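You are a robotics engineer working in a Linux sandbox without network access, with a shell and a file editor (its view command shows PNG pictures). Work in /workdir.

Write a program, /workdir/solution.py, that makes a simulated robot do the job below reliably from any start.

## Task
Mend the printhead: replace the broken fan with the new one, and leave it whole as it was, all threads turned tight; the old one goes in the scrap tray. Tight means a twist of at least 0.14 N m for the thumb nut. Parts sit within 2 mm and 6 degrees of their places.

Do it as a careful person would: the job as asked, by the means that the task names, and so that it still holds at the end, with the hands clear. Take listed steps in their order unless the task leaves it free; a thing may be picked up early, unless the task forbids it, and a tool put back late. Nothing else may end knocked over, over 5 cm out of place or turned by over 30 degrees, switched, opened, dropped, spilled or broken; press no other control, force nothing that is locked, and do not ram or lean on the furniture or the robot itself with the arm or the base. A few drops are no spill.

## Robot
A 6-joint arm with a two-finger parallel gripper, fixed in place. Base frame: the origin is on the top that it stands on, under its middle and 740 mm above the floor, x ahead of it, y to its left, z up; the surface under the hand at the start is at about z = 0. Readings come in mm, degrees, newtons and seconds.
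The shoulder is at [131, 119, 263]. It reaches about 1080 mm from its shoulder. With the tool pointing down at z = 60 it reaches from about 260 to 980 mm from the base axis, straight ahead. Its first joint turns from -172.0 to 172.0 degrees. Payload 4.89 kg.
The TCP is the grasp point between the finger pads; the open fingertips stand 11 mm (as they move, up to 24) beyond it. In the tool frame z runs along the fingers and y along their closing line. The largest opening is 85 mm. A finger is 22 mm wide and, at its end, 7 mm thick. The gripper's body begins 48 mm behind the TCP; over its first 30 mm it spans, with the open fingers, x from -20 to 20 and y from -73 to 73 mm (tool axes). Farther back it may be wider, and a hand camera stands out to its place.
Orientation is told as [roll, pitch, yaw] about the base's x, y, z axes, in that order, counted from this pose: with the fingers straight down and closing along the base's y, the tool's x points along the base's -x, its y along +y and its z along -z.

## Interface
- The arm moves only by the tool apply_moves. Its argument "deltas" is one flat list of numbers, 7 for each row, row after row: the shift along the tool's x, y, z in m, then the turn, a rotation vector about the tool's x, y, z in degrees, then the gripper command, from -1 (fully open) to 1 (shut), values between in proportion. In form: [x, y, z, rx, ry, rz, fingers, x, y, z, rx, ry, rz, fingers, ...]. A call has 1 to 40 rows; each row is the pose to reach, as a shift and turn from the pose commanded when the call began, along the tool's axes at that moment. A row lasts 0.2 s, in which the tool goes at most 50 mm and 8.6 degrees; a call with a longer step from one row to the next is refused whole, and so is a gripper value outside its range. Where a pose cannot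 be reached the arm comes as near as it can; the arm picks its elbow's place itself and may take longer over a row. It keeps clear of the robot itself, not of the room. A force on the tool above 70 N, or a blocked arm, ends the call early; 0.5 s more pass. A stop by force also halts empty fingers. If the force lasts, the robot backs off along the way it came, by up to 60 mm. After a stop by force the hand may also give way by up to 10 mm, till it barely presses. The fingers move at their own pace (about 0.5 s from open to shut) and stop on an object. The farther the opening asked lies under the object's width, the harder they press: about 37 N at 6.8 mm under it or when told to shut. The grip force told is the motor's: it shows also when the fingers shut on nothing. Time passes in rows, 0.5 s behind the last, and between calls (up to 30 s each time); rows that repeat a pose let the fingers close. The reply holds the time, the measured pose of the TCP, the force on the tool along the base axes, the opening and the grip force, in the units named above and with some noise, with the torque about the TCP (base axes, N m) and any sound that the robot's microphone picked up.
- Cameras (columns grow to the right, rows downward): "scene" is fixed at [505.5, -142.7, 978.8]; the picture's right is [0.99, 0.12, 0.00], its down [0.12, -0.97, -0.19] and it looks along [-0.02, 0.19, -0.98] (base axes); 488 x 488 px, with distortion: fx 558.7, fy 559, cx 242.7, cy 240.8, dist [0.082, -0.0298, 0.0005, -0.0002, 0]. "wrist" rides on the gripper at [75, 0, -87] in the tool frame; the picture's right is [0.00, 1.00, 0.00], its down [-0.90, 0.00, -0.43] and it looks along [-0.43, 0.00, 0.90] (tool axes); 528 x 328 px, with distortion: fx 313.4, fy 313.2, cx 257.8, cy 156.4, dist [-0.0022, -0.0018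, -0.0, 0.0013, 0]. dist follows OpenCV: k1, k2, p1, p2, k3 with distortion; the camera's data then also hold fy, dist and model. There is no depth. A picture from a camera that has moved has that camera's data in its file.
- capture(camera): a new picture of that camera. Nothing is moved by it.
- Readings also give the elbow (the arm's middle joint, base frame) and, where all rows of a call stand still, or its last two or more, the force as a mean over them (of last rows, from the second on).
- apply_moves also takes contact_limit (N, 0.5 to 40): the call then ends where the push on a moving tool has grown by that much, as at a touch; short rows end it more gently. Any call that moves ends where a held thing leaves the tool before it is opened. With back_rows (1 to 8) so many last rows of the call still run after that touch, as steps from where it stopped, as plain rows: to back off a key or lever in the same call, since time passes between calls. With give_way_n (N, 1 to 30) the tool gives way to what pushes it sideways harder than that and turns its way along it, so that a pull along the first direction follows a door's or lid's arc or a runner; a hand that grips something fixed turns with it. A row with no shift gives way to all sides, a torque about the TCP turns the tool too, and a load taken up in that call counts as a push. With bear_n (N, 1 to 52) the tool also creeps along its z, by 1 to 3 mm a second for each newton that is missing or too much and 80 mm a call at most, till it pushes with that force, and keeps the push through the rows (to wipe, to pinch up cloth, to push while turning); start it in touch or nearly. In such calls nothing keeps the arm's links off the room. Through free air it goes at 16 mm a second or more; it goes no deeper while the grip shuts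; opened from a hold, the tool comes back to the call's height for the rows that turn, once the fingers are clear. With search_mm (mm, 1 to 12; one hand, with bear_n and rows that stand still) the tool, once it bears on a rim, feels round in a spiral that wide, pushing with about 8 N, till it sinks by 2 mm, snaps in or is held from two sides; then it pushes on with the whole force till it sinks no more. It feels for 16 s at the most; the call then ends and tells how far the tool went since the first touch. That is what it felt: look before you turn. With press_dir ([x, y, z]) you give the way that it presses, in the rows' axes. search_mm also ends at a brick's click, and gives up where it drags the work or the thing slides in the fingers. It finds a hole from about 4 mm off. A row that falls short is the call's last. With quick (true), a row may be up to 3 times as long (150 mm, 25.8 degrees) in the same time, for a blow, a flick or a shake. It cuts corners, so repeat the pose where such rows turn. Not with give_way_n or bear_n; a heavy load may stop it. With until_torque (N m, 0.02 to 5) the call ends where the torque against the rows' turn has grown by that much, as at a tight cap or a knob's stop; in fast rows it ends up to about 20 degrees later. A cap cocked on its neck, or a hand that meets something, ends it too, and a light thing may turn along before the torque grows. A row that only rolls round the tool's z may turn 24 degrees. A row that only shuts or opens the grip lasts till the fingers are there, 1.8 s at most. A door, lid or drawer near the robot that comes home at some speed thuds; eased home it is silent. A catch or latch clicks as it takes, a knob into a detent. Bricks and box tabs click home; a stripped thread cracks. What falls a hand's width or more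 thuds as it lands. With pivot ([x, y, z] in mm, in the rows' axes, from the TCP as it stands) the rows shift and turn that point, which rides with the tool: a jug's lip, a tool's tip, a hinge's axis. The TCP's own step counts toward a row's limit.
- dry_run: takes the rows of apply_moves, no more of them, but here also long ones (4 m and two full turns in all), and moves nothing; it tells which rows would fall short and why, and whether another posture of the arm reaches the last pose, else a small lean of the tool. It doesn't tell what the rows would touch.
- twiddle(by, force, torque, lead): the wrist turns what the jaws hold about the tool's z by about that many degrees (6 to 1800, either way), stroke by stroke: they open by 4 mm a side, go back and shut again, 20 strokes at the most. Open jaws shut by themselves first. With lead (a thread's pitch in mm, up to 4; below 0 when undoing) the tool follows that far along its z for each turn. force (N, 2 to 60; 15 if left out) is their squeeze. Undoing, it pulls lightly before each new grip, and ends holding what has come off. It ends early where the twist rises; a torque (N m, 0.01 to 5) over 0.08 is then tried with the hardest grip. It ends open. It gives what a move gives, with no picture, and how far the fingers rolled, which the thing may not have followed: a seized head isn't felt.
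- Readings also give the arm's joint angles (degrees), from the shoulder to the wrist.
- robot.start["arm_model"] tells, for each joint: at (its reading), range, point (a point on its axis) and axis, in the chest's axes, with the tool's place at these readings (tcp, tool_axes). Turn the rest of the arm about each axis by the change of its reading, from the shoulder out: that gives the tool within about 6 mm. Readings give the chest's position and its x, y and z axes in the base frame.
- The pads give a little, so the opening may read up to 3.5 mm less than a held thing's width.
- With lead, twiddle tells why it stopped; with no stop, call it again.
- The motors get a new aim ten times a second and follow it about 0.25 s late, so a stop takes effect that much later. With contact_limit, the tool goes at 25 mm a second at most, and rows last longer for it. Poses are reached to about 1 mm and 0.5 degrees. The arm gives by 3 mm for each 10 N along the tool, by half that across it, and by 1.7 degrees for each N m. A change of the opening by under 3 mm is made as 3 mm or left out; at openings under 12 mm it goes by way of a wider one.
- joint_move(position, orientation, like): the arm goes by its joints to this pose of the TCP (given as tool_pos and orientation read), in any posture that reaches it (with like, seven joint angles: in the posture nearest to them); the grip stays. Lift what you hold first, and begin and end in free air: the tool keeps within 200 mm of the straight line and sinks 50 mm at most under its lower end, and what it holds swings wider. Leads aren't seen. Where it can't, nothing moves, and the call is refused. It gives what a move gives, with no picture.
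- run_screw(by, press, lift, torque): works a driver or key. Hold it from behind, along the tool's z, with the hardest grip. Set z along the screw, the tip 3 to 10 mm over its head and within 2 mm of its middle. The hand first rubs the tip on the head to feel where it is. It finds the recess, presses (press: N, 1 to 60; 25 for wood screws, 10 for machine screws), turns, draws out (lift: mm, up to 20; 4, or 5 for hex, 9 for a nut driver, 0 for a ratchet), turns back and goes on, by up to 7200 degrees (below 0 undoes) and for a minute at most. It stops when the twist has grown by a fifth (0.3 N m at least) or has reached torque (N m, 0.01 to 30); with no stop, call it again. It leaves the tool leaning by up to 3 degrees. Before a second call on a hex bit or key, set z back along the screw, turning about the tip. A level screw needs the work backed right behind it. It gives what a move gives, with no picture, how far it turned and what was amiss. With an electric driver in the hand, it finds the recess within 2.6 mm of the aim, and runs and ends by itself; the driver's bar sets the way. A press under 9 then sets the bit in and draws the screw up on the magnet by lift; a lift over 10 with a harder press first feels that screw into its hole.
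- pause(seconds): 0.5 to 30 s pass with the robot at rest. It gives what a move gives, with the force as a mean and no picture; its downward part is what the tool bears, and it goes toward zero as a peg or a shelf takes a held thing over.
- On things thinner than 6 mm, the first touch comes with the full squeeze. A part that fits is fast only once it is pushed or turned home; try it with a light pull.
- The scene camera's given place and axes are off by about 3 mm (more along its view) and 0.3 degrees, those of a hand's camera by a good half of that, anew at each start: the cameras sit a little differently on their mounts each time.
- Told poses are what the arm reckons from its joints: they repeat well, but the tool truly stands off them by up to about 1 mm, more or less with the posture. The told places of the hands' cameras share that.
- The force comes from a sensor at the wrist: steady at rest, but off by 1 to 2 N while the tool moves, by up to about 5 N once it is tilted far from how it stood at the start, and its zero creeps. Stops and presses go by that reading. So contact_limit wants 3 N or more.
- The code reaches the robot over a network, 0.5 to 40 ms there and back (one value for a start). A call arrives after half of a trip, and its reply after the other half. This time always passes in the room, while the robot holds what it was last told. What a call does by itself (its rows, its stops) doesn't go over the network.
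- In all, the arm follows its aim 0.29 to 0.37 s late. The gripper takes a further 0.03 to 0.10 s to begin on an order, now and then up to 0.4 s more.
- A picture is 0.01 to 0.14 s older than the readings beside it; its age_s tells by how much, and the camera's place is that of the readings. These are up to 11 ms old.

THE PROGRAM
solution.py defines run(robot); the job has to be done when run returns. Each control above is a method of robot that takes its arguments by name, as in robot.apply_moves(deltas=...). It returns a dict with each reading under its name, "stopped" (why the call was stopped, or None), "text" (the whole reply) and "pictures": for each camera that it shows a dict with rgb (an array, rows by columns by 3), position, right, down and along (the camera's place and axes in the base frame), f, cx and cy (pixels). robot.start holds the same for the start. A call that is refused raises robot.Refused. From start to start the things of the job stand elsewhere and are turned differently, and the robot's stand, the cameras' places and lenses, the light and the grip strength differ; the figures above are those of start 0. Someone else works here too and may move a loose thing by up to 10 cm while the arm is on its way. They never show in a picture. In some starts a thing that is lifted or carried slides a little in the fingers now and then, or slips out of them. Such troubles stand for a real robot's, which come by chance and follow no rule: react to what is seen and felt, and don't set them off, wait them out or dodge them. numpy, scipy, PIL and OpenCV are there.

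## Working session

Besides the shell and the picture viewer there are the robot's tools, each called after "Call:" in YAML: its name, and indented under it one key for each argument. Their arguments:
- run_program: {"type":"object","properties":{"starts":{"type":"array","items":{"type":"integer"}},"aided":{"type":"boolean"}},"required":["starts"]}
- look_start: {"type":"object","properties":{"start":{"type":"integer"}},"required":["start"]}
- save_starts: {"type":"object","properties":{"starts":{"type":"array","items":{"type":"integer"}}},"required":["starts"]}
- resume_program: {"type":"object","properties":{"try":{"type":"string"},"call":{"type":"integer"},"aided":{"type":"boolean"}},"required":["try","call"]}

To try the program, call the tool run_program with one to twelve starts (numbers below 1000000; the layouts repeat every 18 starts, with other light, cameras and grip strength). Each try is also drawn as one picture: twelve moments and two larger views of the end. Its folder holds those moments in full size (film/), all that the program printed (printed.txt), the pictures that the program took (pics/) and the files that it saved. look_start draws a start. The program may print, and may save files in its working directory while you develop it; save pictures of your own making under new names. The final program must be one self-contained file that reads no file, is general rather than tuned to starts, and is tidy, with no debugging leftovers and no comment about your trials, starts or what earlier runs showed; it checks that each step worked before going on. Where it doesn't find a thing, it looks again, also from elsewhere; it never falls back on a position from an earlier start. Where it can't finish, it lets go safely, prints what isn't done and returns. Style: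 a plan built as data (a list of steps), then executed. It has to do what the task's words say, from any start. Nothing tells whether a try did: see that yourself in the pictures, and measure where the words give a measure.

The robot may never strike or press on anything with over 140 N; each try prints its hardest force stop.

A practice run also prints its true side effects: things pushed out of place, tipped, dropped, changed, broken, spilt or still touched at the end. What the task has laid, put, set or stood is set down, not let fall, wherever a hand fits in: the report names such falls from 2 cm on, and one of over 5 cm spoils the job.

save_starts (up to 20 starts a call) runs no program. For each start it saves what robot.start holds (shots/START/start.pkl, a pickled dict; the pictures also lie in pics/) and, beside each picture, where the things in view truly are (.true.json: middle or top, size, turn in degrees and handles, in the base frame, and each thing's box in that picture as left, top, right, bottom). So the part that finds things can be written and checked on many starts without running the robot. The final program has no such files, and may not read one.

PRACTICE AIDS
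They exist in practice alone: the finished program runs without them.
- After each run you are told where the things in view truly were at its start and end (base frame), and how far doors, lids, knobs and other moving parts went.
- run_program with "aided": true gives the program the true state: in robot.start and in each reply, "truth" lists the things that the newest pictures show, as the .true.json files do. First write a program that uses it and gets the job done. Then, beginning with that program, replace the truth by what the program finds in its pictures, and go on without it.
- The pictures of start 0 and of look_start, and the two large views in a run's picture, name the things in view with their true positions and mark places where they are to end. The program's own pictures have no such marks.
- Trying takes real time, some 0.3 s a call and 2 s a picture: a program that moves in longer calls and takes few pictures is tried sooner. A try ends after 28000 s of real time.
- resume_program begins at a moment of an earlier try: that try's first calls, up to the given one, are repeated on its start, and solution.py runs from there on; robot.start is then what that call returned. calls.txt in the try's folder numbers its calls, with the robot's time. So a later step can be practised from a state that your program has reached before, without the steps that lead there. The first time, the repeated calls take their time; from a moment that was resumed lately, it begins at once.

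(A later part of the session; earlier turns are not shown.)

```bash
cd /workdir; cat dev/arm.py dev/bench.py dev/grasp.py
```

```text
from find import *
#--
# ---------------------------------------------------------------- the arm
# The hand's frame sits at the TCP with z up the fingers and y along their closing line;
# the wrist camera is on its -x side.

TO_TOOL = np.array([-1.0, 1.0, -1.0])
FULL_OPENING = 85.0
WRIST_RANGE = 155.0


class Setback(Exception):
    """A step went wrong in a way that a fresh look and a new attempt may mend."""


def finger_reach(opening):
    """How far the fingertips stand beyond the TCP."""
    return float(np.interp(opening, (0, 22, 30, 50, 60, 72, 85), (24, 24.3, 23.8, 21.4, 19.2, 15.9, 11.1)))


def finger_lumps(opening):
    """The corners of both fingers with their links."""
    tip, half = -finger_reach(opening), opening / 2
    slices = ((12, (0, 9), tip - 1), (12, (0, 17), tip + 12), (14, (0, 24), tip + 30), (20, (0, 36), 48))
    return [np.array([(sx * x, side * (half + y), z) for x, ys, z in slices for y in ys for sx in (1, -1)])
            for side in (1, -1)]


def hand_points(opening):
    """Points all over the fingers, the gripper's body, the camera and the wrist."""
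    tip, half = -finger_reach(opening), opening / 2
    slices = [(span(11, 5.5), half + np.array(ys), [tip + z]) for ys, z in
              (((0, 7.5), 0), ((0, 10), 7), ((0, 14), 14), ((0, 9, 18), 22), ((0, 10, 21), 30), ((0, 12, 26), 39))]
    slices += [(span(18, 12), half + np.array((0, 11, 22, 32)), [tip + 48]), (span(20, 10), np.linspace(0, 73, 7), (50, 70)),
               (span(42, 14), (0, 20, 42), (82, 120, 170)), (np.linspace(-100, -55, 4), (0, 12, 24), (68, 105))]
    points = np.vstack([grid(*axes) for axes in slices])
    return np.vstack([points, points * (1, -1, 1), ring(60, 215), ring(140, 235)])


def lean(hands):
    """Degrees by which hands lean away from the camera's side, and along their closing line."""
    up = hands[..., 2, :3]
    return np.degrees(np.arctan2(-up[..., 0], up[..., 2])), np.degrees(np.arcsin(np.clip(up[..., 1], -1, 1)))


def upright_enough(hands):
    pitch, roll = lean(hands)
    return (pitch > -43) & (pitch < 56) & (np.abs(roll) < 30)


class Arm:
    """Moves, always reckoned from the measured pose."""

    def __init__(self, robot):
        self.robot = robot
        self.fingers = -1.0
        self.load = None
        self._read(robot.start)
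        self.pillar = np.add(robot.start["arm_model"]["point"][0], robot.start["chest position"])[:2]
        x, y = self.hand[:2, 3] - self.pillar
        self.side_offset = math.hypot(x, y) * math.sin(math.atan2(y, x) - math.radians(self.joints[0]))
        self.wrist_zero = wrap(self.joints[6] - self.joints[0] + yaw_of(self.hand))

    def _read(self, reply):
        roll, pitch, yaw = reply["orientation"]
        self.hand = pose(reply["tool_pos"], yaw, pitch, roll)
        self.opening = reply["grip_width"]
        self.force = np.array(reply["ft_force"], float)
        self.joints = reply["joint angles"]
        self.stopped = reply["stopped"] or ""
        if self.load is not None and (self.opening < self.load - 6 or "left the tool" in self.stopped):
            self.load = None
            raise Setback("the part slipped out of the fingers")

    @property
    def at(self):
        return self.hand[:3, 3].copy()

    def heading(self, xyz):
        """The hand's yaw at this place with the wrist in the middle of its range."""
        x, y = np.asarray(xyz)[:2] - self.pillar
        swing = math.asin(min(1.0, max(-1.0, self.side_offset / max(1.0, math.hypot(x, y)))))
        return math.degrees(math.atan2(y, x) - swing) + self.wrist_zero

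    def wrist(self, goal):
        return wrap(self.heading(goal[:3, 3]) - yaw_of(goal))

    def way(self, goal, pace, start=None):
        """Poses on the straight way to a goal, one for each row; the wrist turns within its range."""
        start = self.hand if start is None else start
        wrist = self.joints[6] + wrap(self.wrist(start) - self.joints[6]) if start is self.hand else self.wrist(start)
        turn = self.heading(goal[:3, 3]) - self.wrist(goal) - self.heading(start[:3, 3]) + wrist
        turn += wrap(yaw_of(goal) - yaw_of(start) - turn)
        tip = as_vector(inv(pose(yaw=turn) @ start) @ goal)[3:]
        shift = goal[:3, 3] - start[:3, 3]
        count = max(1, math.ceil(max(np.linalg.norm(shift) / pace, (abs(turn) + np.linalg.norm(tip)) / 8)))
        shares = np.arange(1, count + 1) / count
        poses = np.array([pose(yaw=share * turn) @ start @ nudge(np.r_[0, 0, 0, share * tip]) for share in shares])
        poses[:, :3, 3] = start[:3, 3] + np.outer(shares, shift)
        return poses

    def _rows(self, poses):
        steps = [as_vector(inv(self.hand) @ m) for m in poses]
        return [float(n) for v in steps for n in np.r_[v[:3] * TO_TOOL / 1000, v[3:] * TO_TOOL, self.fingers]]

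    def reaches(self, goal):
        """Whether the arm can go up, across and down to this pose."""
        across = self.way(lifted(goal, 100), 400)
        stages = [*across[::max(4, len(across) // 12)], across[-1], goal]
        return "would fall short" not in self.robot.dry_run(deltas=self._rows(stages))

    def follow(self, poses, rest=0, guard=None):
        """Runs through poses. With a guard (N) it stops at a touch and returns False."""
        poses = list(poses) + [poses[-1]] * rest
        limits = {"contact_limit": guard} if guard else {}
        while poses:
            turned = np.cumsum([np.linalg.norm(as_vector(inv(a) @ b)[3:]) for a, b in zip([self.hand] + poses, poses[:40])])
            batch, poses = poses[:int((turned < 170).sum())], poses[int((turned < 170).sum()):]
            self._read(self.robot.apply_moves(deltas=self._rows(batch), **limits))
            if self.stopped and guard:
                return False
            miss = as_vector(inv(self.hand) @ batch[-1])
            if self.stopped or np.linalg.norm(miss[:3]) > 6 or np.linalg.norm(miss[3:]) > 4:
                raise Setback("the arm fell short of a pose")
        return True

    def move(self, goal, pace=35.0, rest=0, guard=None):
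        return self.follow(self.way(goal, pace), rest, guard)

    def settle(self, goal, within=0.45):
        """Takes out what is left of the error at a pose nearby."""
        for _ in range(4):
            miss = as_vector(inv(self.hand) @ goal)
            if np.linalg.norm(miss[:2]) < within and abs(miss[2]) < 2 * within and np.linalg.norm(miss[3:]) < 1.5 * within:
                break
            self.move(goal, pace=10, rest=1)

    def rise(self, dz, pace=35.0, rest=0, guard=None):
        return self.move(lifted(self.hand, dz), pace, rest, guard)

    def open_to(self, opening):
        self.load = None
        self.fingers = 1 - 2 * opening / FULL_OPENING
        if abs(self.opening - opening) > 1.5:
            self.follow([self.hand], rest=1)

    def grip(self, width):
        """Shuts the fingers; True if they hold something of this width."""
        self.fingers = 1.0
        self.follow([self.hand], rest=2)
        self.load = width if -3.5 < self.opening - width < 2.2 else None
        return self.load is not None

    def twiddle(self, degrees, lead, torque):
        """Turns a nut for a while; True if it ends holding the nut."""
        self.load = None
        reply = self.robot.twiddle(by=degrees, lead=math.copysign(lead, degrees), force=15, torque=torque)
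        self._read(reply)
        holding = reply["finger_force"] > 5 and self.opening > 12
        self.load = self.opening if holding else None
        self.fingers = 1.0 if holding else 1 - 2 * max(self.opening, 32) / FULL_OPENING
        return holding
from arm import *
#--
# ---------------------------------------------------------------- the bench

# Boxes (x from, x to, y from, y to, top) that hold the head without its loose parts, and the tray.
HEAD_BOXES = [(-60, 60, -48, 48, 8), (-35, 35, -32, 32, 16), (-64, 0, -6, 6, 37), (0, 48, -11, 11, 42),
              (-26, 26, -26, 26, 46)] + [(x - 3, x + 3, y - 3, y + 3, STUD_TOP) for x, y in STUDS]
TRAY_BOXES = [(-55, -49, -60, 60, 15), (49, 55, -60, 60, 15), (-55, 55, -60, -54, 15), (-55, 55, 54, 60, 15),
              (-55, 55, -60, 60, -11)]
TRAY_FLOOR = 4.0
MAP_CELL, MAP_HALF = 2.0, 520.0
NOTHING = -99.0


def box_corners(box):
    return grid(box[:2], box[2:4], [box[4]])


class Chart:
    """Values on a grid over the bench round the head."""

    def __init__(self, middle, values):
        self.middle, self.values, self.grown = middle, values, {0: values}

    def index(self, points):
        return np.round((np.asarray(points)[..., :2] - self.middle + MAP_HALF) / MAP_CELL).astype(np.int32)

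    def at(self, points, margin=0):
        """The greatest value within the margin of each place."""
        if margin not in self.grown:
            self.grown[margin] = cv2.dilate(self.values, disc(margin / MAP_CELL))
        index = np.clip(self.index(points), 0, len(self.values) - 1)
        return self.grown[margin][index[..., 0], index[..., 1]]

    def paint(self, points, value):
        cv2.fillConvexPoly(self.values, cv2.convexHull(self.index(points)[:, ::-1].copy()), float(value))

    def distances(self, free):
        """A chart of how far each place is from one that is not free."""
        return Chart(self.middle, MAP_CELL * cv2.distanceTransform(free.astype(np.uint8), cv2.DIST_L2, 5))


def crowding(terrain, hands, opening):
    """How much the hand at each of these poses would be in the way of things; 0 if well clear."""
    points = apply(hands, hand_points(opening))
    return sum(weight * np.clip((terrain.at(points, margin) + over - points[..., 2]).max(-1), 0, 6)
               for margin, over, weight in ((0, 0, 4.0), (4, 2, 0.5), (12, 8, 0.12)))


class Bench:
    """What is known of the bench and the things on it, and the looking that tells it."""

    def __init__(self, robot, arm):
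        self.robot, self.arm = robot, arm
        self.mount = np.eye(4)
        self.head = self.bare = self.tall = None
        self.where, self.clearness, self.lost = {}, {}, set()

    @property
    def level(self):
        return self.head[2, 3] if self.head is not None else 0.0

    def look(self, camera="wrist", hidden=()):
        picture = self.robot.capture(camera=camera)["pictures"][camera]
        if camera != "wrist":
            return Look(picture)
        fingers = [apply(self.arm.hand, lump) for lump in finger_lumps(self.arm.opening)]
        return Look(picture, self.mount, [*fingers, *hidden])

    def seat(self, name, stud=(0, 0)):
        return self.head @ pose((*stud, kind(name).seat))

    def remember(self, name, m):
        self.where[name] = m @ FLIP if name == "guard" and tilt_of(m) > 90 else m
        self.lost.discard(name)
        return self.where[name]

    def lose(self, name, m=None):
        self.where[name] = self.where.get(name, self.head) if m is None else m
        self.lost.add(name)

    def known(self, without=None):
        return {name: m for name, m in self.where.items() if name != without and name not in self.lost}

    # -- charts

    def draw_map(self, looks):
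        """From looks all round the head: where the bench is bare, and how tall other things may be."""
        middle, steps = self.head[:2, 3].copy(), span(MAP_HALF, MAP_CELL)
        places = grid(middle[0] + steps, middle[1] + steps, [self.level]).reshape(len(steps), len(steps), 3)
        seen, bare = np.zeros((2, len(steps), len(steps)), bool)
        for look in looks:
            uv = look.project(places)
            seen |= look.shows(uv)
            plain = cv2.morphologyEx(look.masks["bench"] & ~look.masks["paper"], cv2.MORPH_OPEN, disc(3))
            bare |= look.shows(uv) & (sample(plain, uv) > 0)
        other = Chart(middle, (seen & ~bare).astype(np.uint8))
        other.paint(ring(100, middle=middle), 0)
        for name in ("tray", "new fan"):
            if name in self.known():
                other.paint(np.vstack([ring(26) + corner for corner in apply(self.where[name], kind(name).shape.corners)]), 0)
        depth = other.distances(cv2.morphologyEx(other.values, cv2.MORPH_OPEN, disc(6))).values
        self.tall = Chart(middle, np.where(depth > 0, self.level + np.minimum(3 * depth, 280), NOTHING).astype(np.float32))
        self.bare = other.distances(cv2.morphologyEx(bare.astype(np.uint8), cv2.MORPH_CLOSE, disc(2)))

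    def terrain(self, without=None):
        """A chart of the heights of all that stands on the bench."""
        lumps = [apply(self.head, box_corners(box)) for box in HEAD_BOXES]
        for name, m in self.known(without).items():
            lumps += [apply(m, lump) for lump in (map(box_corners, TRAY_BOXES) if name == "tray" else kind(name).shape.lumps)]
        chart = Chart(self.tall.middle, np.full_like(self.tall.values, NOTHING))
        for lump in sorted(lumps, key=lambda lump: lump[:, 2].max()):
            chart.paint(lump, lump[:, 2].max())
        return Chart(chart.middle, np.maximum(chart.values, self.tall.values))

    # -- finding things

    def twins(self, name):
        return [m for other, m in self.known(name).items() if kind(other) is kind(name)]

    def sightings(self, look, name):
        """Rough places of a thing in a picture, the likeliest first."""
        own, last = kind(name), self.where[name][:2, 3]
        z = self.level + own.height / 2
        found = [(0, point) for point in look.blobs(look.masks[own.label], z + 7, 60, 700)] if own.label else []
        found += [(60 * bool(own.label), point) for point in look.blobs(look.body(own), z, *own.area)]
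        twins = [look.on_level(look.project(m[:3, 3]), z) for m in self.twins(name)]
        ranked = [(doubt + np.linalg.norm(point[:2] - last) + 2 * max(0, self.tall.at(point)), point) for doubt, point in found
                  if look.share("paper", point[None]) < 0.5 and self.tall.at(point) < 200
                  and np.linalg.norm(point[:2] - self.head[:2, 3]) < MAP_HALF
                  and all(np.linalg.norm(point - twin) > 12 for twin in twins)]
        return [point for _, point in sorted(ranked, key=lambda entry: entry[0])]

    def levelled(self, looks, name, m, merit):
        """A fit made exact by the knowledge that the thing lies flat on the bench, if it does."""
        own = kind(name)
        if tilt_of(m) < (12 if own.shape is NUT else 3) and abs(m[2, 3] - self.level - own.height / 2) < 3:
            flat = pose((*m[:2, 3], self.level + own.height / 2), yaw_of(m))
            flat, flat_merit = refine(looks, own, flat, (2, 2, 0.2, 0.1, 0.1, 2))
            if flat_merit > merit - 0.06:
                return flat, flat_merit
        return m, merit

    def identify(self, looks, name, near):
        """Fits a thing, however it lies, to looks from several sides; True if it is there."""
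        if name == "tray":
            seeds = [pose((near[0] + x, near[1] + y, self.level + 15), yaw) for x, y, yaw in grid(span(24, 4), span(24, 4), span(90, 6))]
            m, merit = best_fit(looks, kind(name), np.array(seeds), (4, 4, 0.2, 0.1, 0.1, 5), blur=3)
        else:
            m, merit = self.levelled(looks, name, *fit_any_way(looks, kind(name), near, self.level, self.terrain(name).at))
        note("identify", name, (m, merit))
        if merit < 0.42 or any(np.linalg.norm(m[:3, 3] - twin[:3, 3]) < 12 for twin in self.twins(name)):
            return False
        self.remember(name, m)
        self.clearness[name] = merit
        return True

    def confirm(self, name, hidden=()):
        """The pose of a thing by a new picture; a setback unless it is close to where it was."""
        own, last, looks = kind(name), self.where[name], [self.look(hidden=hidden)]
        seeds = nudged(last, grid(span(6, 2), span(6, 2), span(2, 2), [0], [0], span(6, 3)))
        flat = name == "tray" or (own.shape is NUT and tilt_of(last) < 2)
        spread = (2, 2, 0.3, 0.2, 0.2, 2) if flat else (2, 2, 2, 2.5, 2.5, 2.5)
        m, merit = best_fit(looks, own, seeds[seeds[:, 2, 3] == last[2, 3]] if flat else seeds, spread, tries=2)
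        m, merit = self.levelled(looks, name, m, merit)
        note("confirm", name, (m, merit))
        if merit < 0.68 * self.clearness.get(name, 0.9):
            self.lose(name)
            raise Setback(f"the {name} is not where it was")
        return self.remember(name, m)

    def nut_height(self, look, stud):
        """How far over its seat a nut stands on this stud, or None."""
        seat = self.seat("nut", stud)
        seeds = np.array([lifted(seat, dz) for dz in np.arange(-1.0, 8)])
        m, merit = best_fit([look], kind("nut"), seeds, (0.15, 0.15, 2, 0.3, 0.3, 0.1), tries=1)
        note("nut on stud", stud, (m, merit))
        return m[2, 3] - seat[2, 3] if merit > 0.5 and apart(m, seat) < 1.5 else None

    def fit_held(self, name, last):
        """The pose of the held part, which may have slid from `last` (in the hand's frame), or None."""
        hand, own, looks = self.arm.hand, kind(name), [self.look()]
        spread = (2, 1, 0.4, 0.3, 1, 0.1) if own.shape is NUT else (2, 1, 2, 0.7, 3, 1)
        m, merit = refine(looks, own, hand @ last, spread, hand)
        seeds = nudged(hand @ last, grid(span(12, 1.5), [0], span(9, 3), [0], span(24, 4), [0]), hand)
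        other, other_merit = best_fit(looks, own, seeds, (2, 1, 2, 0.7, 3, 1), hand, tries=2)
        if other_merit > merit + (0.08 if own.shape is NUT else 0.02):
            m, merit = other, other_merit
        note("held", name, (m, merit), as_vector(inv(hand) @ m))
        return m if merit > 0.4 else None
from bench import *
#--
# ---------------------------------------------------------------- grasps

# hand: its pose in the part's frame; square: whether it comes straight down on the part's top;
# cost: for a small patch under the pads and for the regrasps that are needed after it.
Grasp = namedtuple("Grasp", "hand width square cost")
REGRASP_COST = 5.0
PLAY = 14.0


def rests(name):
    """The directions of a part's frame that may point down as it is laid, with the regrasps then left."""
    shape = kind(name).shape
    sides = [(-1, 0, 0)] if shape is DUCT else ring(1, count=72 if shape is NUT else 4)
    return [(np.array(down, float), left) for down, left in
            [((0, 0, -1), 0), ((0, 0, 1), 0 if shape is GUARD else 2)] + [(side, 1) for side in sides]]


def ways_to_lay(name, in_hand, width):
    """Hand poses over the origin that stand the held part on the level, each with its cost, the best first."""
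    points, ways = hand_points(width), []
    for down, left in rests(name):
        x, y, z = -in_hand[:3, :3] @ down
        if abs(y) < 0.1 and z > 0.5:
            hand = pose(roll=math.degrees(math.asin(y))) @ pose(pitch=-math.degrees(math.atan2(x, z)))
            part = hand @ in_hand
            hand = pose((-part[0, 3], -part[1, 3], -kind(name).shape.foot(part))) @ hand
            poke = max(0.0, 0.3 - apply(hand, points)[:, 2].min())
            if upright_enough(hand) and poke < 6:
                ways.append((REGRASP_COST * left + 0.8 * poke + tilt_of(hand) / 60 + 20 * abs(y), hand))
    return sorted(ways, key=lambda way: way[0])


@functools.cache
def grasps(name):
    own, found = kind(name), []
    is_nut = own.shape is NUT
    middle = pose((0, 0, 2.5 if is_nut else 0))
    side = grid([0], [0], span(5, 0.5)) if is_nut else grid(span(25, 1), [0], span(own.height / 2, 0.5))
    deepest = 5.5 if is_nut else own.height / 2 - 2.4
    turns = range(0, 360, 15) if is_nut else (0, 180) if own.shape is DUCT else (0, 90, 180, 270)
    for pitch in range(-180, 180, 10):
        for bite in deepest - np.arange(0, 12, 2):
            hand = pose(pitch=pitch) @ pose((0, 0, finger_reach(own.width) - bite))
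            x, _, z = apply(inv(hand), side).T
            bearing = ((np.abs(x) <= 11) & (z >= -finger_reach(own.width))).mean() / (1 if is_nut else 0.44)
            ways = ways_to_lay(name, inv(middle @ hand), own.width)
            square = pitch == 0 and bite > deepest - 3
            if bearing > 0.3 and ways:
                cost = 3 * max(0, 1 - bearing) + (0 if square else REGRASP_COST + ways[0][0])
                found += [Grasp(middle @ pose(yaw=turn) @ hand, own.width, square, cost) for turn in turns]
    for spin in () if is_nut else range(0, 360, 15):
        hand = pose(yaw=spin, pitch=90) @ pose((0, 0, finger_reach(own.height) + 10), 90)
        ways = ways_to_lay(name, inv(hand), own.height)
        if ways:
            found += [Grasp(hand @ pose(yaw=turn), own.height, False, 2 * REGRASP_COST + ways[0][0]) for turn in (0, 180)]
    return found
```

```bash
cd /workdir; sed -n 1,270p dev/job.py
```

```text
from grasp import *
#--
# ---------------------------------------------------------------- the work

PITCH = 0.8
TIGHTENING_TORQUE = 0.2
LOOK_Z, SURVEY_Z = 135.0, 340.0
NEAREST, FARTHEST = 305.0, 885.0


class Missing(Setback):
    """A thorough search found nothing."""


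class Job:
    def __init__(self, robot):
        self.arm = Arm(robot)
        self.bench = Bench(robot, self.arm)
        self.held = self.in_hand = None
        self.survey, self.bad_spots, self.bad_grasps = [], [], []

    # -- getting about

    def least_heights(self, hands):
        """For each pose, how high the hand must be to clear all on the bench, with what it holds."""
        bench, points = self.bench, hand_points(self.arm.opening)
        if bench.tall is None:
            return np.full(len(hands), SURVEY_Z)
        if self.held is not None:
            corners = kind(self.held).shape.corners
            box = grid(*(np.linspace(low, high, count) for low, high, count in zip(corners.min(0), corners.max(0), (8, 8, 2))))
            points = np.vstack([points, apply(self.in_hand, box)])
        margin, clearance = (8, 6) if self.held is not None else (16, 12)
        points = apply(hands, points)
        ground = np.maximum(bench.terrain(self.held).at(points, margin), bench.level + 4)
        return (ground + clearance - points[..., 2]).max(1) + hands[:, 2, 3]

    def travel(self, goal, rest=2):
        """Up, across and down to a pose. A part is carried low, so that a slip does little harm."""
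        arm = self.arm
        across = np.array([arm.hand, *arm.way(lifted(goal, arm.at[2] - goal[2, 3]), 30 if self.held is None else 10)])
        floor = min(arm.at[2], goal[2, 3]) if self.held is not None else self.bench.level + LOOK_Z
        least = ndimage.maximum_filter1d(np.maximum(self.least_heights(across), floor), 3)
        least[[0, -1]] = np.maximum(least[[0, -1]], (arm.at[2], goal[2, 3]))
        steps = np.arange(len(across))
        across[:, 2, 3] = (least - 25 * np.abs(steps - steps[:, None])).max(1)
        arm.follow([*arm.way(across[0], 25), *across, *arm.way(goal, 25, across[-1])], rest)

    def over(self, xy, z, wrist=None):
        """A clear hand pose over a place, with this wrist angle or else with little turning."""
        arm = self.arm
        wrist = np.clip(arm.joints[6], -135, 135) if wrist is None else wrist
        outward = np.asarray(xy)[:2] - arm.pillar
        xy = arm.pillar + unit(outward) * np.clip(np.linalg.norm(outward), NEAREST, FARTHEST - 0.2 * z)
        hand = pose((*xy, self.bench.level + z), arm.heading(xy) - wrist)
        return lifted(hand, max(0.0, self.least_heights(hand[None])[0] - hand[2, 3]))

    def look_from(self, goal):
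        self.travel(goal)
        return self.bench.look()

    def look_round(self, xy, z, wrists=(-135, -45, 45, 135)):
        self.arm.open_to(FULL_OPENING)
        return (self.look_from(self.over(xy, z, wrist)) for wrist in sorted(wrists, reverse=self.arm.joints[6] > 0))

    def best_hand(self, hands, costs):
        """The index of the cheapest hand pose that the arm reaches."""
        arm = self.arm
        wrists = np.abs([arm.wrist(hand) for hand in hands])
        costs = costs + wrists / 250 + 1000 * (wrists > WRIST_RANGE)
        for _ in range(12):
            best = int(np.argmin(costs))
            if arm.reaches(hands[best]):
                return best
            alike = (hands[:, :3, 2] @ hands[best, :3, 2] > 0.97) & (np.linalg.norm(hands[:, :3, 3] - hands[best, :3, 3], axis=1) < 30)
            costs = costs + 5 * alike + 1000 * (np.arange(len(hands)) == best)
        raise Setback("the arm does not reach there")

    # -- the survey

    def find_head(self):
        arm, bench = self.arm, self.bench
        arm.open_to(FULL_OPENING)
        sweep = [arm.pillar + pose(yaw=bearing)[:2, 0] * distance
                 for bearing in (0, 35, 70, 105, 70, 35, 0, -35, -70, -105) for distance in (330, 620)]
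        for lookout in [None, arm.at] + sweep:
            guesses = [] if lookout is None else guess_heads(self.look_from(self.over(lookout, SURVEY_Z, 0)))
            if any(self.confirm_head(guess) for guess in (guesses + guess_heads(bench.look("scene")))[:3]):
                return bench.draw_map(self.survey)
        raise Missing("the printhead is nowhere to be seen")

    def confirm_head(self, guess):
        """Looks from four sides, high up; the head must show at one place from several of them."""
        self.survey, heads = [], []
        for look in self.look_round(guess[:2, 3], SURVEY_Z):
            self.survey.append(look)
            heads += [head for head in guess_heads(look) if apart(head, guess) < 40][:1]
            if len(self.survey) == 2 and not heads:
                return False
        middle = np.median([head[:3, 3] for head in heads], axis=0)
        heads = [head for head in heads if apart(head, pose(middle)) < 7]
        if len(heads) < 2:
            return False
        yaw = yaw_of(heads[0]) + np.mean([wrap(yaw_of(head) - yaw_of(heads[0]), 180) for head in heads])
        self.bench.head = max((pose(middle, yaw + turn) for turn in (0, 180)),
                              key=lambda head: sum(spout_share(look, head) for look in self.survey))
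        self.bench.where = {name: self.bench.seat(name) for name in ("guard", "duct", "old fan")}
        self.bench.where.update({name: self.bench.seat(name, stud) for name, stud in NUTS.items()})
        return True

    def feel_bench(self):
        """Touches the bench with the fingertips to learn its height."""
        arm, bench = self.arm, self.bench
        arm.open_to(30)
        hand = self.free_spot(pose((0, 0, finger_reach(30))), 25, 30, 30)
        self.travel(lifted(hand, 14), rest=0)
        if arm.rise(-26, pace=1.2, guard=4) or arm.at[2] > hand[2, 3] + 6:
            self.bad_spots.append(hand)
            raise Setback("no bare bench under the hand")
        bench.head[2, 3] = arm.at[2] - finger_reach(arm.opening)
        arm.rise(10)

    def measure_head(self):
        bench = self.bench
        mount, head, share = calibrate(list(self.look_round(bench.head[:2, 3], LOOK_Z)), bench.head)
        note("calibrate", as_vector(mount), as_vector(head), share)
        if share < 0.55:
            raise Setback("the printhead's edges do not fit the pictures")
        bench.mount, bench.head = mount, pose(head[:3, 3], yaw_of(head))
        bench.where = {name: bench.seat(name, NUTS.get(name, (0, 0))) for name in bench.where}

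    def find(self, name):
        """Finds a thing that stands somewhere near the head."""
        bench = self.bench
        bench.lose(name)
        self.locate(name, self.survey)
        bench.draw_map(self.survey)

    # -- finding and taking

    def locate(self, name, looks=()):
        """The pose of a thing; if it is lost, by a search that widens from its last known place."""
        bench = self.bench
        if name not in bench.lost:
            return bench.where[name]
        last, tried = bench.where[name][:2, 3], []

        def search():
            yield from looks
            yield from self.look_round(last, 230, (-90, 90))
            yield from self.look_round(last, SURVEY_Z)
            for around in ring(220, count=6, middle=bench.head[:2, 3]):
                yield self.look_from(self.over(around, SURVEY_Z, 0))
                yield bench.look("scene")

        for look in search():
            for point in bench.sightings(look, name)[:2]:
                if all(np.linalg.norm(point - other) > 25 for other in tried):
                    tried.append(point)
                    z = LOOK_Z + 65 * (name == "tray")
                    if bench.identify(list(self.look_round(point, z, (-120, 0, 120))), name, point):
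                        return bench.where[name]
        raise Missing(f"the {name} is nowhere to be seen")

    def choose_grasp(self, name, m):
        """The grasp that is clearest of other things and leaves the least to do."""
        arm, bench = self.arm, self.bench
        options = [grasp for grasp in grasps(name) if upright_enough(m @ grasp.hand)]
        hands = m @ np.array([grasp.hand for grasp in options])
        costs = np.array([grasp.cost + tilt_of(hand) / 60 for grasp, hand in zip(options, hands)])
        terrain, widths = bench.terrain(name), np.array([grasp.width for grasp in options])
        for width in set(widths):
            some = widths == width
            lowest = apply(hands[some], hand_points(width))[..., 2].min(1)
            costs[some] += crowding(terrain, hands[some], width + PLAY) + 10 * np.maximum(0, bench.level + 0.9 - lowest)
        for bad in self.bad_grasps:
            costs += 4 * ((np.linalg.norm(hands[:, :3, 3] - bad[:3, 3], axis=1) < 12) & (np.abs(hands[:, :3, 1] @ bad[:3, 1]) > 0.9)
                          & (hands[:, :3, 2] @ bad[:3, 2] > 0.97))
        if kind(name).shape is not NUT:
            costs += [self.mounting(name, inv(grasp.hand), bench.seat(name))[0] if grasp.square else 0 for grasp in options]
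        best = self.best_hand(hands, costs)
        note("grasp", name, as_vector(options[best].hand), options[best].width, options[best].cost, float(costs[best]))
        return options[best]

    def pick_up(self, name):
        """Takes a part and lifts it clear; True if it is held squarely from above."""
        arm, bench = self.arm, self.bench
        m = self.locate(name)
        on_studs = apart(m, bench.head) < 45 and m[2, 3] > bench.level + 45
        for _ in range(3):
            grasp = self.choose_grasp(name, m)
            arm.open_to(grasp.width + PLAY)
            planned = m @ grasp.hand
            self.travel(planned @ pose((0, 0, max(36, on_studs * (bench.level + 122 - planned[2, 3])))))
            m = bench.confirm(name)
            m = pose(m[:3, 3], yaw_of(m)) if tilt_of(m) < 2 else m
            hand = m @ grasp.hand
            if apart(hand, planned) < 3:
                break
        self.close_on(name, hand, grasp)
        foot = kind(name).shape.foot(m) - bench.level
        if not arm.rise(max(8, on_studs * (STUD_TOP + 4 - foot)), pace=4, guard=14):
            arm.rise(hand[2, 3] - arm.at[2], pace=4, guard=6)
            self.bad_grasps.append(hand)
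            self.let_go()
            raise Setback(f"the {name} does not come free")
        return grasp.square

    def close_on(self, name, hand, grasp):
        """Comes down on a part, grips it and sees how it sits in the fingers."""
        arm, before = self.arm, self.arm.hand
        arrived = arm.move(hand, pace=4, guard=7)
        if arrived:
            arm.settle(hand, within=0.6)
        if not (arrived and arm.grip(grasp.width)):
            self.bad_grasps.append(hand)
            self.bench.lose(name)
            arm.open_to(grasp.width + PLAY)
            arm.move(before, pace=10)
            raise Setback(f"the fingers did not get hold of the {name}")
        self.held, self.in_hand = name, inv(grasp.hand)
        self.see_held()

    def see_held(self):
        """Learns from a new picture how the part sits in the fingers; True if the picture showed it."""
        m = self.bench.fit_held(self.held, self.in_hand)
        if m is not None:
            self.in_hand = inv(self.arm.hand) @ m
        return m is not None

    def fetch(self, name):
        """Takes a part squarely from above, turning it upright on the bench first if need be."""
        for _ in range(5):
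            if self.pick_up(name):
                return
            self.lay_aside()
        raise Setback(f"the {name} does not get upright")

    # -- setting down

    def free_spot(self, stance, radius, wanted, opening):
        """A hand pose like `stance`, turned and shifted to bare bench nearby that has the wanted room round it."""
        arm, bench = self.arm, self.bench
        terrain = bench.terrain(self.held)
        places = grid(span(320, 10), span(320, 10)) + bench.head[:2, 3]
        bare = bench.bare.at(places) - radius
        room = np.minimum(bare + 25, terrain.distances(terrain.values == NOTHING).at(places) - radius)
        reach = np.linalg.norm(places - arm.pillar, axis=1)
        costs = np.linalg.norm(places - arm.at[:2], axis=1) / 60 + 5 * np.maximum(0, 1 - room / wanted)
        costs += 50 * ((bare < 6) | (room < 8) | (reach < NEAREST) | (reach > FARTHEST - 15))
        for bad in self.bad_spots:
            costs += 10 * (np.linalg.norm(places - bad[:2, 3], axis=1) < 50)
        nearest, turns = np.argsort(costs)[:70], span(165, 15)[1::2]
        hands = np.array([pose((*places[k], bench.level), yaw_of(arm.hand) + turn) @ stance for k in nearest for turn in turns])
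        costs = np.add.outer(costs[nearest], np.abs(turns) / 150).ravel() + crowding(terrain, hands, opening)
        best = self.best_hand(hands, costs)
        note("spot", hands[best][:3, 3], float(costs[best]))
        return hands[best]

    def stance(self):
        """The hand's pose over the origin with the held part standing there, as nearly upright as may be."""
        ways = ways_to_lay(self.held, self.in_hand, self.arm.load)
        return ways[0][1] if ways else pose((0, 0, -kind(self.held).shape.foot(self.in_hand)))

    def lower_onto(self, hand):
        """Lowers the held part till it touches; True if that is at about the height of this pose."""
        return not self.arm.move(lifted(hand, -12), pace=1.6, guard=4) and self.arm.at[2] - hand[2, 3] < 7

    def let_go(self, play=PLAY):
        """Opens the fingers, draws them back and sees that the part stays where it was put."""
```

```bash
cd /workdir; sed -n 271,540p dev/job.py; cat dev/wrap.py dev/build.py dev/mont.py dev/crop.py
```

```text
        arm, name = self.arm, self.held
        self.bench.remember(name, arm.hand @ self.in_hand)
        self.held = None
        arm.open_to(arm.load + play)
        arm.move(arm.hand @ pose((0, 0, 40)), pace=10, rest=2)
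        return self.bench.confirm(name)

    def lay_aside(self):
        """Sets the held part down on bare bench."""
        for _ in range(4):
            stance = self.stance()
            part = stance @ self.in_hand
            radius = np.linalg.norm(apply(part, kind(self.held).shape.corners)[:, :2], axis=1).max()
            wanted = 28 if max(tilt_of(part), tilt_of(stance)) < 20 else 65
            hand = self.free_spot(stance, radius, wanted, self.arm.load + PLAY)
            self.travel(lifted(hand, 10))
            self.see_held()
            hand = hand @ inv(stance) @ self.stance()
            self.travel(lifted(hand, 10), rest=0) if np.linalg.norm(as_vector(inv(hand) @ self.arm.hand)[3:]) > 3 else None
            if self.lower_onto(hand):
                break
            self.bad_spots.append(hand)
        self.let_go()

    # -- taking apart

    def nut_height_from_above(self, stud, wrist):
        self.arm.open_to(38)
        return self.bench.nut_height(self.look_from(lifted(self.at_nut(stud, 0, wrist), 26)), stud)

    def at_nut(self, stud, height, wrist):
        """The hand pose for turning a nut that stands this far over its seat."""
        middle = self.bench.seat("nut", stud)[:3, 3]
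        return pose(middle + (0, 0, height + finger_reach(22) - 3.5), self.arm.heading(middle) - wrist)

    def go_to_nut(self, name, height, wrist):
        hand = self.at_nut(NUTS[name], height, wrist)
        self.bench.remember(name, lifted(self.bench.seat(name, NUTS[name]), height))
        if not self.arm.move(hand, pace=4, guard=8):
            raise Setback(f"the fingers met something on the way to {name}")
        self.arm.settle(hand, within=0.6)

    def unscrew(self, name):
        arm, bench, stud = self.arm, self.bench, NUTS[name]
        height = self.nut_height_from_above(stud, 75)
        for _ in range(8):
            if height is None:
                return bench.lose(name)
            self.go_to_nut(name, height, 75)
            if arm.twiddle(-1800, PITCH, 0.5):
                self.held, self.in_hand = name, pose((0, 0, 3.5 - finger_reach(22)))
                if arm.rise(10, pace=3, guard=8):
                    self.see_held()
                    return self.lay_aside()
                self.held = None
                arm.open_to(34)
            height = bench.nut_height(bench.look(), stud)
        raise Setback(f"{name} does not come off")

    def take_off(self, name):
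        """Sees to it that a part lies upright on the bench, away from the head."""
        bench = self.bench
        for _ in range(6):
            m = self.locate(name)
            if apart(m, bench.head) > 80 and tilt_of(m) < 3 and m[2, 3] < bench.level + kind(name).height / 2 + 2.5:
                return
            self.pick_up(name)
            self.lay_aside()
        raise Setback(f"the {name} does not get to lie on the bench")

    def in_tray(self, m):
        local = inv(self.locate("tray")) @ m
        return bool((np.abs(local[:2, 3]) < 35).all() and local[2, 3] < -1)

    def scrap(self, name):
        arm, bench = self.arm, self.bench
        if self.in_tray(self.locate(name)):
            return
        self.fetch(name)
        tray, stance = bench.where["tray"], self.stance()
        hands = np.array([pose((*tray[:2, 3], bench.level + TRAY_FLOOR), yaw_of(tray) + turn) @ stance for turn in range(0, 360, 90)])
        turning = np.array([abs(arm.wrist(hand) - arm.joints[6]) for hand in hands])
        hand = hands[self.best_hand(hands, crowding(bench.terrain(name), hands, 58) + turning / 100)]
        self.travel(lifted(hand, 34))
        self.see_held()
        moved = bench.confirm("tray", [apply(arm.hand @ self.in_hand, FAN.corners)]) @ inv(tray)
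        hand = pose((*apply(moved, hand[:3, 3])[:2], hand[2, 3]), yaw_of(hand))
        arm.move(lifted(hand, 34), pace=5)
        if not (arm.move(lifted(hand, 8), pace=4, guard=5) and self.lower_onto(lifted(hand, self.stance()[2, 3] - stance[2, 3]))):
            bench.lose("tray")
            raise Setback("something is in the way in the tray")
        if not self.in_tray(self.let_go(play=8)):
            raise Setback(f"the {name} is not in the tray")

    # -- putting together

    def mounting(self, name, in_hand, goal):
        """The handiest hand pose that puts a held part at the goal, and its cost."""
        hands = [goal @ pose(yaw=turn) @ inv(in_hand) for turn in range(0, 360, kind(name).period)]
        if kind(name).shape is NUT:
            return min(((abs(self.arm.wrist(hand) + 60), hand) for hand in hands), key=lambda option: option[0])
        return min(((abs(self.arm.wrist(hand)) / 150 + 20 * (abs(self.arm.wrist(hand)) > WRIST_RANGE - 5)
                     + (abs(wrap(yaw_of(hand) - yaw_of(goal), 180)) > 45), hand) for hand in hands), key=lambda option: option[0])

    def line_up(self, name, seat, gap):
        """Brings the held part over its seat, its foot this far over the studs' tips."""
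        arm, own = self.arm, kind(name)
        over = lifted(seat, STUD_TOP + gap + own.height / 2 - own.seat)
        if apart(arm.hand, over) > 15:
            self.travel(lifted(self.mounting(name, self.in_hand, over)[1], 4))
            self.see_held()
        for _ in range(4):
            if tilt_of(self.in_hand) > (6 if own.shape is NUT else 11) or abs(self.in_hand[0, 3]) > (2.2 if own.shape is NUT else 12):
                raise Setback(f"the {name} has slid in the fingers")
            hand = self.mounting(name, self.in_hand, over)[1]
            arm.move(hand, pace=10, rest=1)
            arm.settle(hand, within=0.35)
            if not self.see_held():
                raise Setback(f"the {name} sits badly in the fingers")
            error = inv(over) @ arm.hand @ self.in_hand
            if np.linalg.norm(error[:2, 3]) < 0.5 and tilt_of(error) < 1.2:
                return

    def is_seated(self, name, m):
        error = inv(self.bench.seat(name)) @ m
        return (np.linalg.norm(error[:2, 3]) < 1.8 and abs(error[2, 3]) < 1.5 and tilt_of(error) < 3
                and abs(wrap(yaw_of(error), kind(name).period)) < 3)

    def mount(self, name):
        if self.is_seated(name, self.locate(name)):
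            return
        self.fetch(name)
        seat = self.bench.seat(name)
        for _ in range(4):
            self.line_up(name, seat, 3)
            if self.thread_on(name, seat):
                if not self.is_seated(name, self.let_go()):
                    raise Setback(f"the {name} is not on its seat")
                return
        raise Setback(f"the {name} does not go onto the studs")

    def thread_on(self, name, seat):
        """Lowers the lined-up plate down the studs; True if it gets to its seat."""
        arm, start = self.arm, self.arm.hand

        def left():
            return (arm.hand @ self.in_hand)[2, 3] - seat[2, 3]

        for _ in range(5):
            arm.rise(-left() - 3, pace=2, guard=7)
            self.see_held()
            note("threading", left(), as_vector(inv(seat) @ arm.hand @ self.in_hand), arm.force)
            if left() < 2.5:
                return True
            if start[2, 3] - arm.at[2] < 5.5:
                break
            arm.move(self.mounting(name, self.in_hand, lifted(seat, left() + 0.5))[1], pace=2, guard=10)
        arm.rise(start[2, 3] - arm.at[2], pace=3, guard=20)
        return False

    def start_nut(self, name):
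        """Fetches a nut and sets it on the tip of its stud."""
        arm, seat = self.arm, self.bench.seat(name, NUTS[name])
        self.fetch(name)
        for _ in range(4):
            self.line_up(name, seat, 3)
            arm.rise(-9, pace=0.8, guard=4)
            self.see_held()
            height = (arm.hand @ self.in_hand)[2, 3] - seat[2, 3]
            note("nut on tip", height, arm.force)
            if height < 6.2:
                self.held = None
                self.bench.remember(name, lifted(seat, height))
                return
            arm.rise(5)
        raise Setback(f"{name} does not find its stud")

    def screw_on(self, name):
        arm, bench, stud = self.arm, self.bench, NUTS[name]
        height = None
        if apart(self.locate(name), bench.seat(name, stud)) < 3:
            height = self.nut_height_from_above(stud, -75)
        if height is None:
            self.start_nut(name)
        for _ in range(8):
            if height is not None:
                self.go_to_nut(name, height, -75)
            arm.twiddle(1800, PITCH, TIGHTENING_TORQUE)
            tight = "rose to the torque" in arm.stopped
            arm.open_to(33)
            height = bench.nut_height(bench.look(), stud)
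            if height is None:
                bench.lose(name)
                raise Setback(f"{name} has left its stud")
            bench.remember(name, lifted(bench.seat(name, stud), height))
            if tight and height < 1.2:
                return
        raise Setback(f"{name} does not get tight")

    def inspect(self):
        bench = self.bench
        look, = self.look_round(bench.head[:2, 3], LOOK_Z, (0,))
        heights = [bench.nut_height(look, stud) for stud in STUDS]
        if any(height is None or height > 1.2 for height in heights):
            raise Setback("a nut is not down on the guard")

    # -- after a setback, and at the end

    def empty_hand(self):
        """Sets down what is held, or notes where it was lost."""
        if self.held is not None and self.arm.load is None:
            self.bench.lose(self.held, self.arm.hand @ self.in_hand)
            self.held = None
        if self.held is not None:
            self.lay_aside()

    def withdraw(self):
        self.arm.rise(max(0.0, self.bench.level + 250 - self.arm.at[2]))


PLAN = [
    ("find the printhead", Job.find_head, ()),
    ("feel the bench's height", Job.feel_bench, ()),
    ("measure the printhead", Job.measure_head, ()),
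    ("find the scrap tray", Job.find, ("tray",)),
    ("find the new fan", Job.find, ("new fan",)),
    ("undo the first nut", Job.unscrew, ("nut 1",)),
    ("lay the first nut aside", Job.take_off, ("nut 1",)),
    ("undo the second nut", Job.unscrew, ("nut 2",)),
    ("lay the second nut aside", Job.take_off, ("nut 2",)),
    ("take the guard off", Job.take_off, ("guard",)),
    ("take the duct off", Job.take_off, ("duct",)),
    ("put the broken fan in the scrap tray", Job.scrap, ("old fan",)),
    ("fit the new fan", Job.mount, ("new fan",)),
    ("fit the duct", Job.mount, ("duct",)),
    ("fit the guard", Job.mount, ("guard",)),
    ("tighten the first nut", Job.screw_on, ("nut 1",)),
    ("tighten the second nut", Job.screw_on, ("nut 2",)),
    ("inspect the printhead", Job.inspect, ()),
]
PATIENCE = 14


def attempt(job, title, step, arguments):
    patience = PATIENCE
    while patience > 0:
        try:
            job.empty_hand()
            step(job, *arguments)
            return True
        except (Setback, job.arm.robot.Refused) as trouble:
            print(f"{title}: {trouble}")
            patience -= 7 if isinstance(trouble, Missing) else 1
    return False


def run(robot):
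    job = Job(robot)
    for number, (title, step, arguments) in enumerate(PLAN):
        if not attempt(job, title, step, arguments):
            print("Not done: " + "; ".join(entry[0] for entry in PLAN[number:]))
            break
        print(f"done: {title}")
    attempt(job, "withdraw the hand", Job.withdraw, ())


# ======== practice only
import pickle as _pk, time as _time, traceback as _tb
np.set_printoptions(precision=2, suppress=True, linewidth=200)
_LOG = open("trace.txt", "w"); _REC = []; _STATE = {}; _STOP = False
_N = {"nut": "thumb nut", "guard": "fan guard", "duct": "fan duct", "old fan": "broken fan", "new fan": "new fan", "tray": "scrap tray"}
def _fmt(a):
    if isinstance(a, tuple) and len(a) == 2 and (a[0] is None or getattr(a[0], "shape", 0) == (4, 4)):
        return "None" if a[0] is None else f"{a[0][:3,3]} yaw {yaw_of(a[0]):.1f} tilt {tilt_of(a[0]):.1f} merit {a[1]:.2f}"
    return f"{a:.2f}" if isinstance(a, float) else str(a)
def note(*a):
    extra = ""
    if len(a) > 1 and _REC and "truth" in _REC[-1][2]:
        nm = _N.get("nut" if a[1].startswith("nut") else a[1]) if isinstance(a[1], str) else ("thumb nut" if a[0] == "nut on stud" else None)
        extra = " TRUE " + str([(x["centre"], x["yaw"], x["tilt"]) for x in _REC[-1][2]["truth"] if x["name"] == nm and "centre" in x]) if nm else ""
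    _LOG.write("   # " + " ".join(_fmt(x) for x in a) + extra + "\n"); _LOG.flush()
_print = print
def print(*a):
    _print(*a); _LOG.write("== " + " ".join(map(str, a)) + "\n"); _LOG.flush()
class _Spy:
    def __init__(s, r): s.r = r; s.start = r.start; s.Refused = r.Refused; s.pics = 0
    def __getattr__(s, name):
        def call(**kw):
            r = getattr(s.r, name)(**kw)
            k = {a: (len(b) // 7 if a == "deltas" else b) for a, b in kw.items()}
            _REC.append((name, kw, {a: b for a, b in r.items() if a != "pictures"}))
            if name == "capture":
                s.pics += 1; _LOG.write(f"{len(_REC)} capture {kw['camera']} pic {s.pics}\n")
            elif name == "dry_run":
                if "would" in r["text"]: _LOG.write(f"{len(_REC)} dry {r['text'][:140]}\n")
            elif "tool_pos" in r:
                ex = {a: b for a, b in r.items() if a in ("fingers rolled", "strokes") or "sound" in a or "heard" in a}
                _LOG.write(f"{len(_REC)} {name[:5]} {list(k.values())} t{r['t']} {r['tool_pos']} {r['orientation']} F{r['ft_force']} Tz{r['wrist_torque'][2]} w{r['grip_width']} f{r['finger_force']} j7 {r['joint angles'][6]} {ex or ''} {(r['stopped'] or '')[:75]}\n")
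            return r
        return call
_run = run; _attempt = attempt
def attempt(job, title, step, arguments):
    b = job.bench
    _STATE[title] = dict(call=len(_REC), mount=b.mount, head=b.head, where=dict(b.where), lost=set(b.lost), clearness=dict(b.clearness))
    if title == "undo the first nut":
        t = b.terrain(); im = np.dstack([np.clip(b.bare.values * 4, 0, 160), np.clip(b.bare.values * 4, 0, 160), np.where(t.values > -50, np.clip(t.values + 60, 0, 255), 0)]).astype(np.uint8)
        cv2.imwrite("map.png", im[::-1, ::-1])
        if _STOP: raise SystemExit
    return _attempt(job, title, step, arguments)
def run(robot):
    t = _time.time()
    try: _run(_Spy(robot))
    except SystemExit: pass
    except Exception: _LOG.write(_tb.format_exc()); raise
    finally:
        _LOG.write(f"wall {_time.time() - t:.0f}\n"); _LOG.flush(); _pk.dump((_REC, _STATE), open("rec.pkl", "wb"))
import sys,re
parts=[open('/workdir/dev/geo.py').read()]
for n in ('shapes','find','arm','bench','grasp','job'):
    parts.append(open(f'/workdir/dev/{n}.py').read().split('#--\n',1)[1])
s='\n\n'.join(parts)
if 'final' in sys.argv:
    s=re.sub(r'^ *note\(.*\)\n','',s,flags=re.M)
else:
    s+=open('/workdir/dev/wrap.py').read()
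if 'stop' in sys.argv: s=s.replace('_STOP = False','_STOP = True')
open('/workdir/solution.py','w').write(s)
compile(s,'solution.py','exec'); print(len(s.splitlines()),'lines')
import pickle,cv2,numpy as np,sys
def mont(ims,cols,out='/tmp/m0.png',s=1.):
    ims=[cv2.resize(i,None,fx=s,fy=s,interpolation=cv2.INTER_CUBIC) for i in ims]
    h=max(i.shape[0] for i in ims); w=max(i.shape[1] for i in ims)
    ims=[np.pad(i,((0,h-i.shape[0]),(0,w-i.shape[1]),(0,0))) for i in ims]
    while len(ims)%cols: ims.append(np.zeros_like(ims[0]))
    m=np.vstack([np.hstack(ims[r:r+cols]) for r in range(0,len(ims),cols)])
    cv2.imwrite(out,m[...,::-1])
if __name__=='__main__':
    L=pickle.load(open(sys.argv[1]+'/log.pkl','rb'))
    print([t for t,r in L])
    sel=eval(sys.argv[2]) if len(sys.argv)>2 else range(len(L))
    s=float(sys.argv[3]) if len(sys.argv)>3 else 1.
    ims=[]
    for i in sel:
        t,r=L[i]; im=list(r['pictures'].values())[0]['rgb'].copy()
        cv2.putText(im,f'{i} {t}',(3,14),0,.45,(255,255,0),1); ims.append(im)
    mont(ims,3 if s<=1 else 2,s=s)
import sys; sys.path.insert(0,'/workdir/dev')
from mont import *
from geo import *
def crop(pic,c,half,S=300,t='',gamma=0.7,rgb=None):
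    v=View(pic); uv=v.project(np.array([c],float))[0]; h=half/v.mm_per_px(c)
    s=S/(2*h); M=np.array([[s,0,S/2-s*uv[0]],[0,s,S/2-s*uv[1]]])
    im=cv2.warpAffine(pic['rgb'] if rgb is None else rgb,M,(S,S),flags=cv2.INTER_CUBIC)
    im=(255*(im/255.)**gamma).astype(np.uint8)
    cv2.putText(im,t,(3,14),0,.45,(255,255,0),1); return im,M
```

```bash
cd /workdir; python3 -c "
import cv2,numpy as np
a=cv2.imread('runs/013_start3/map.png');b=cv2.imread('runs/013_start7/map.png')
s=cv2.imread('runs/013_start3/pics/000_scene.png');s=cv2.resize(s,(521,521))
cv2.imwrite('/tmp/m0.png',np.hstack([a,s,b]))"; python3 dev/build.py
```

```text
1545 lines
```

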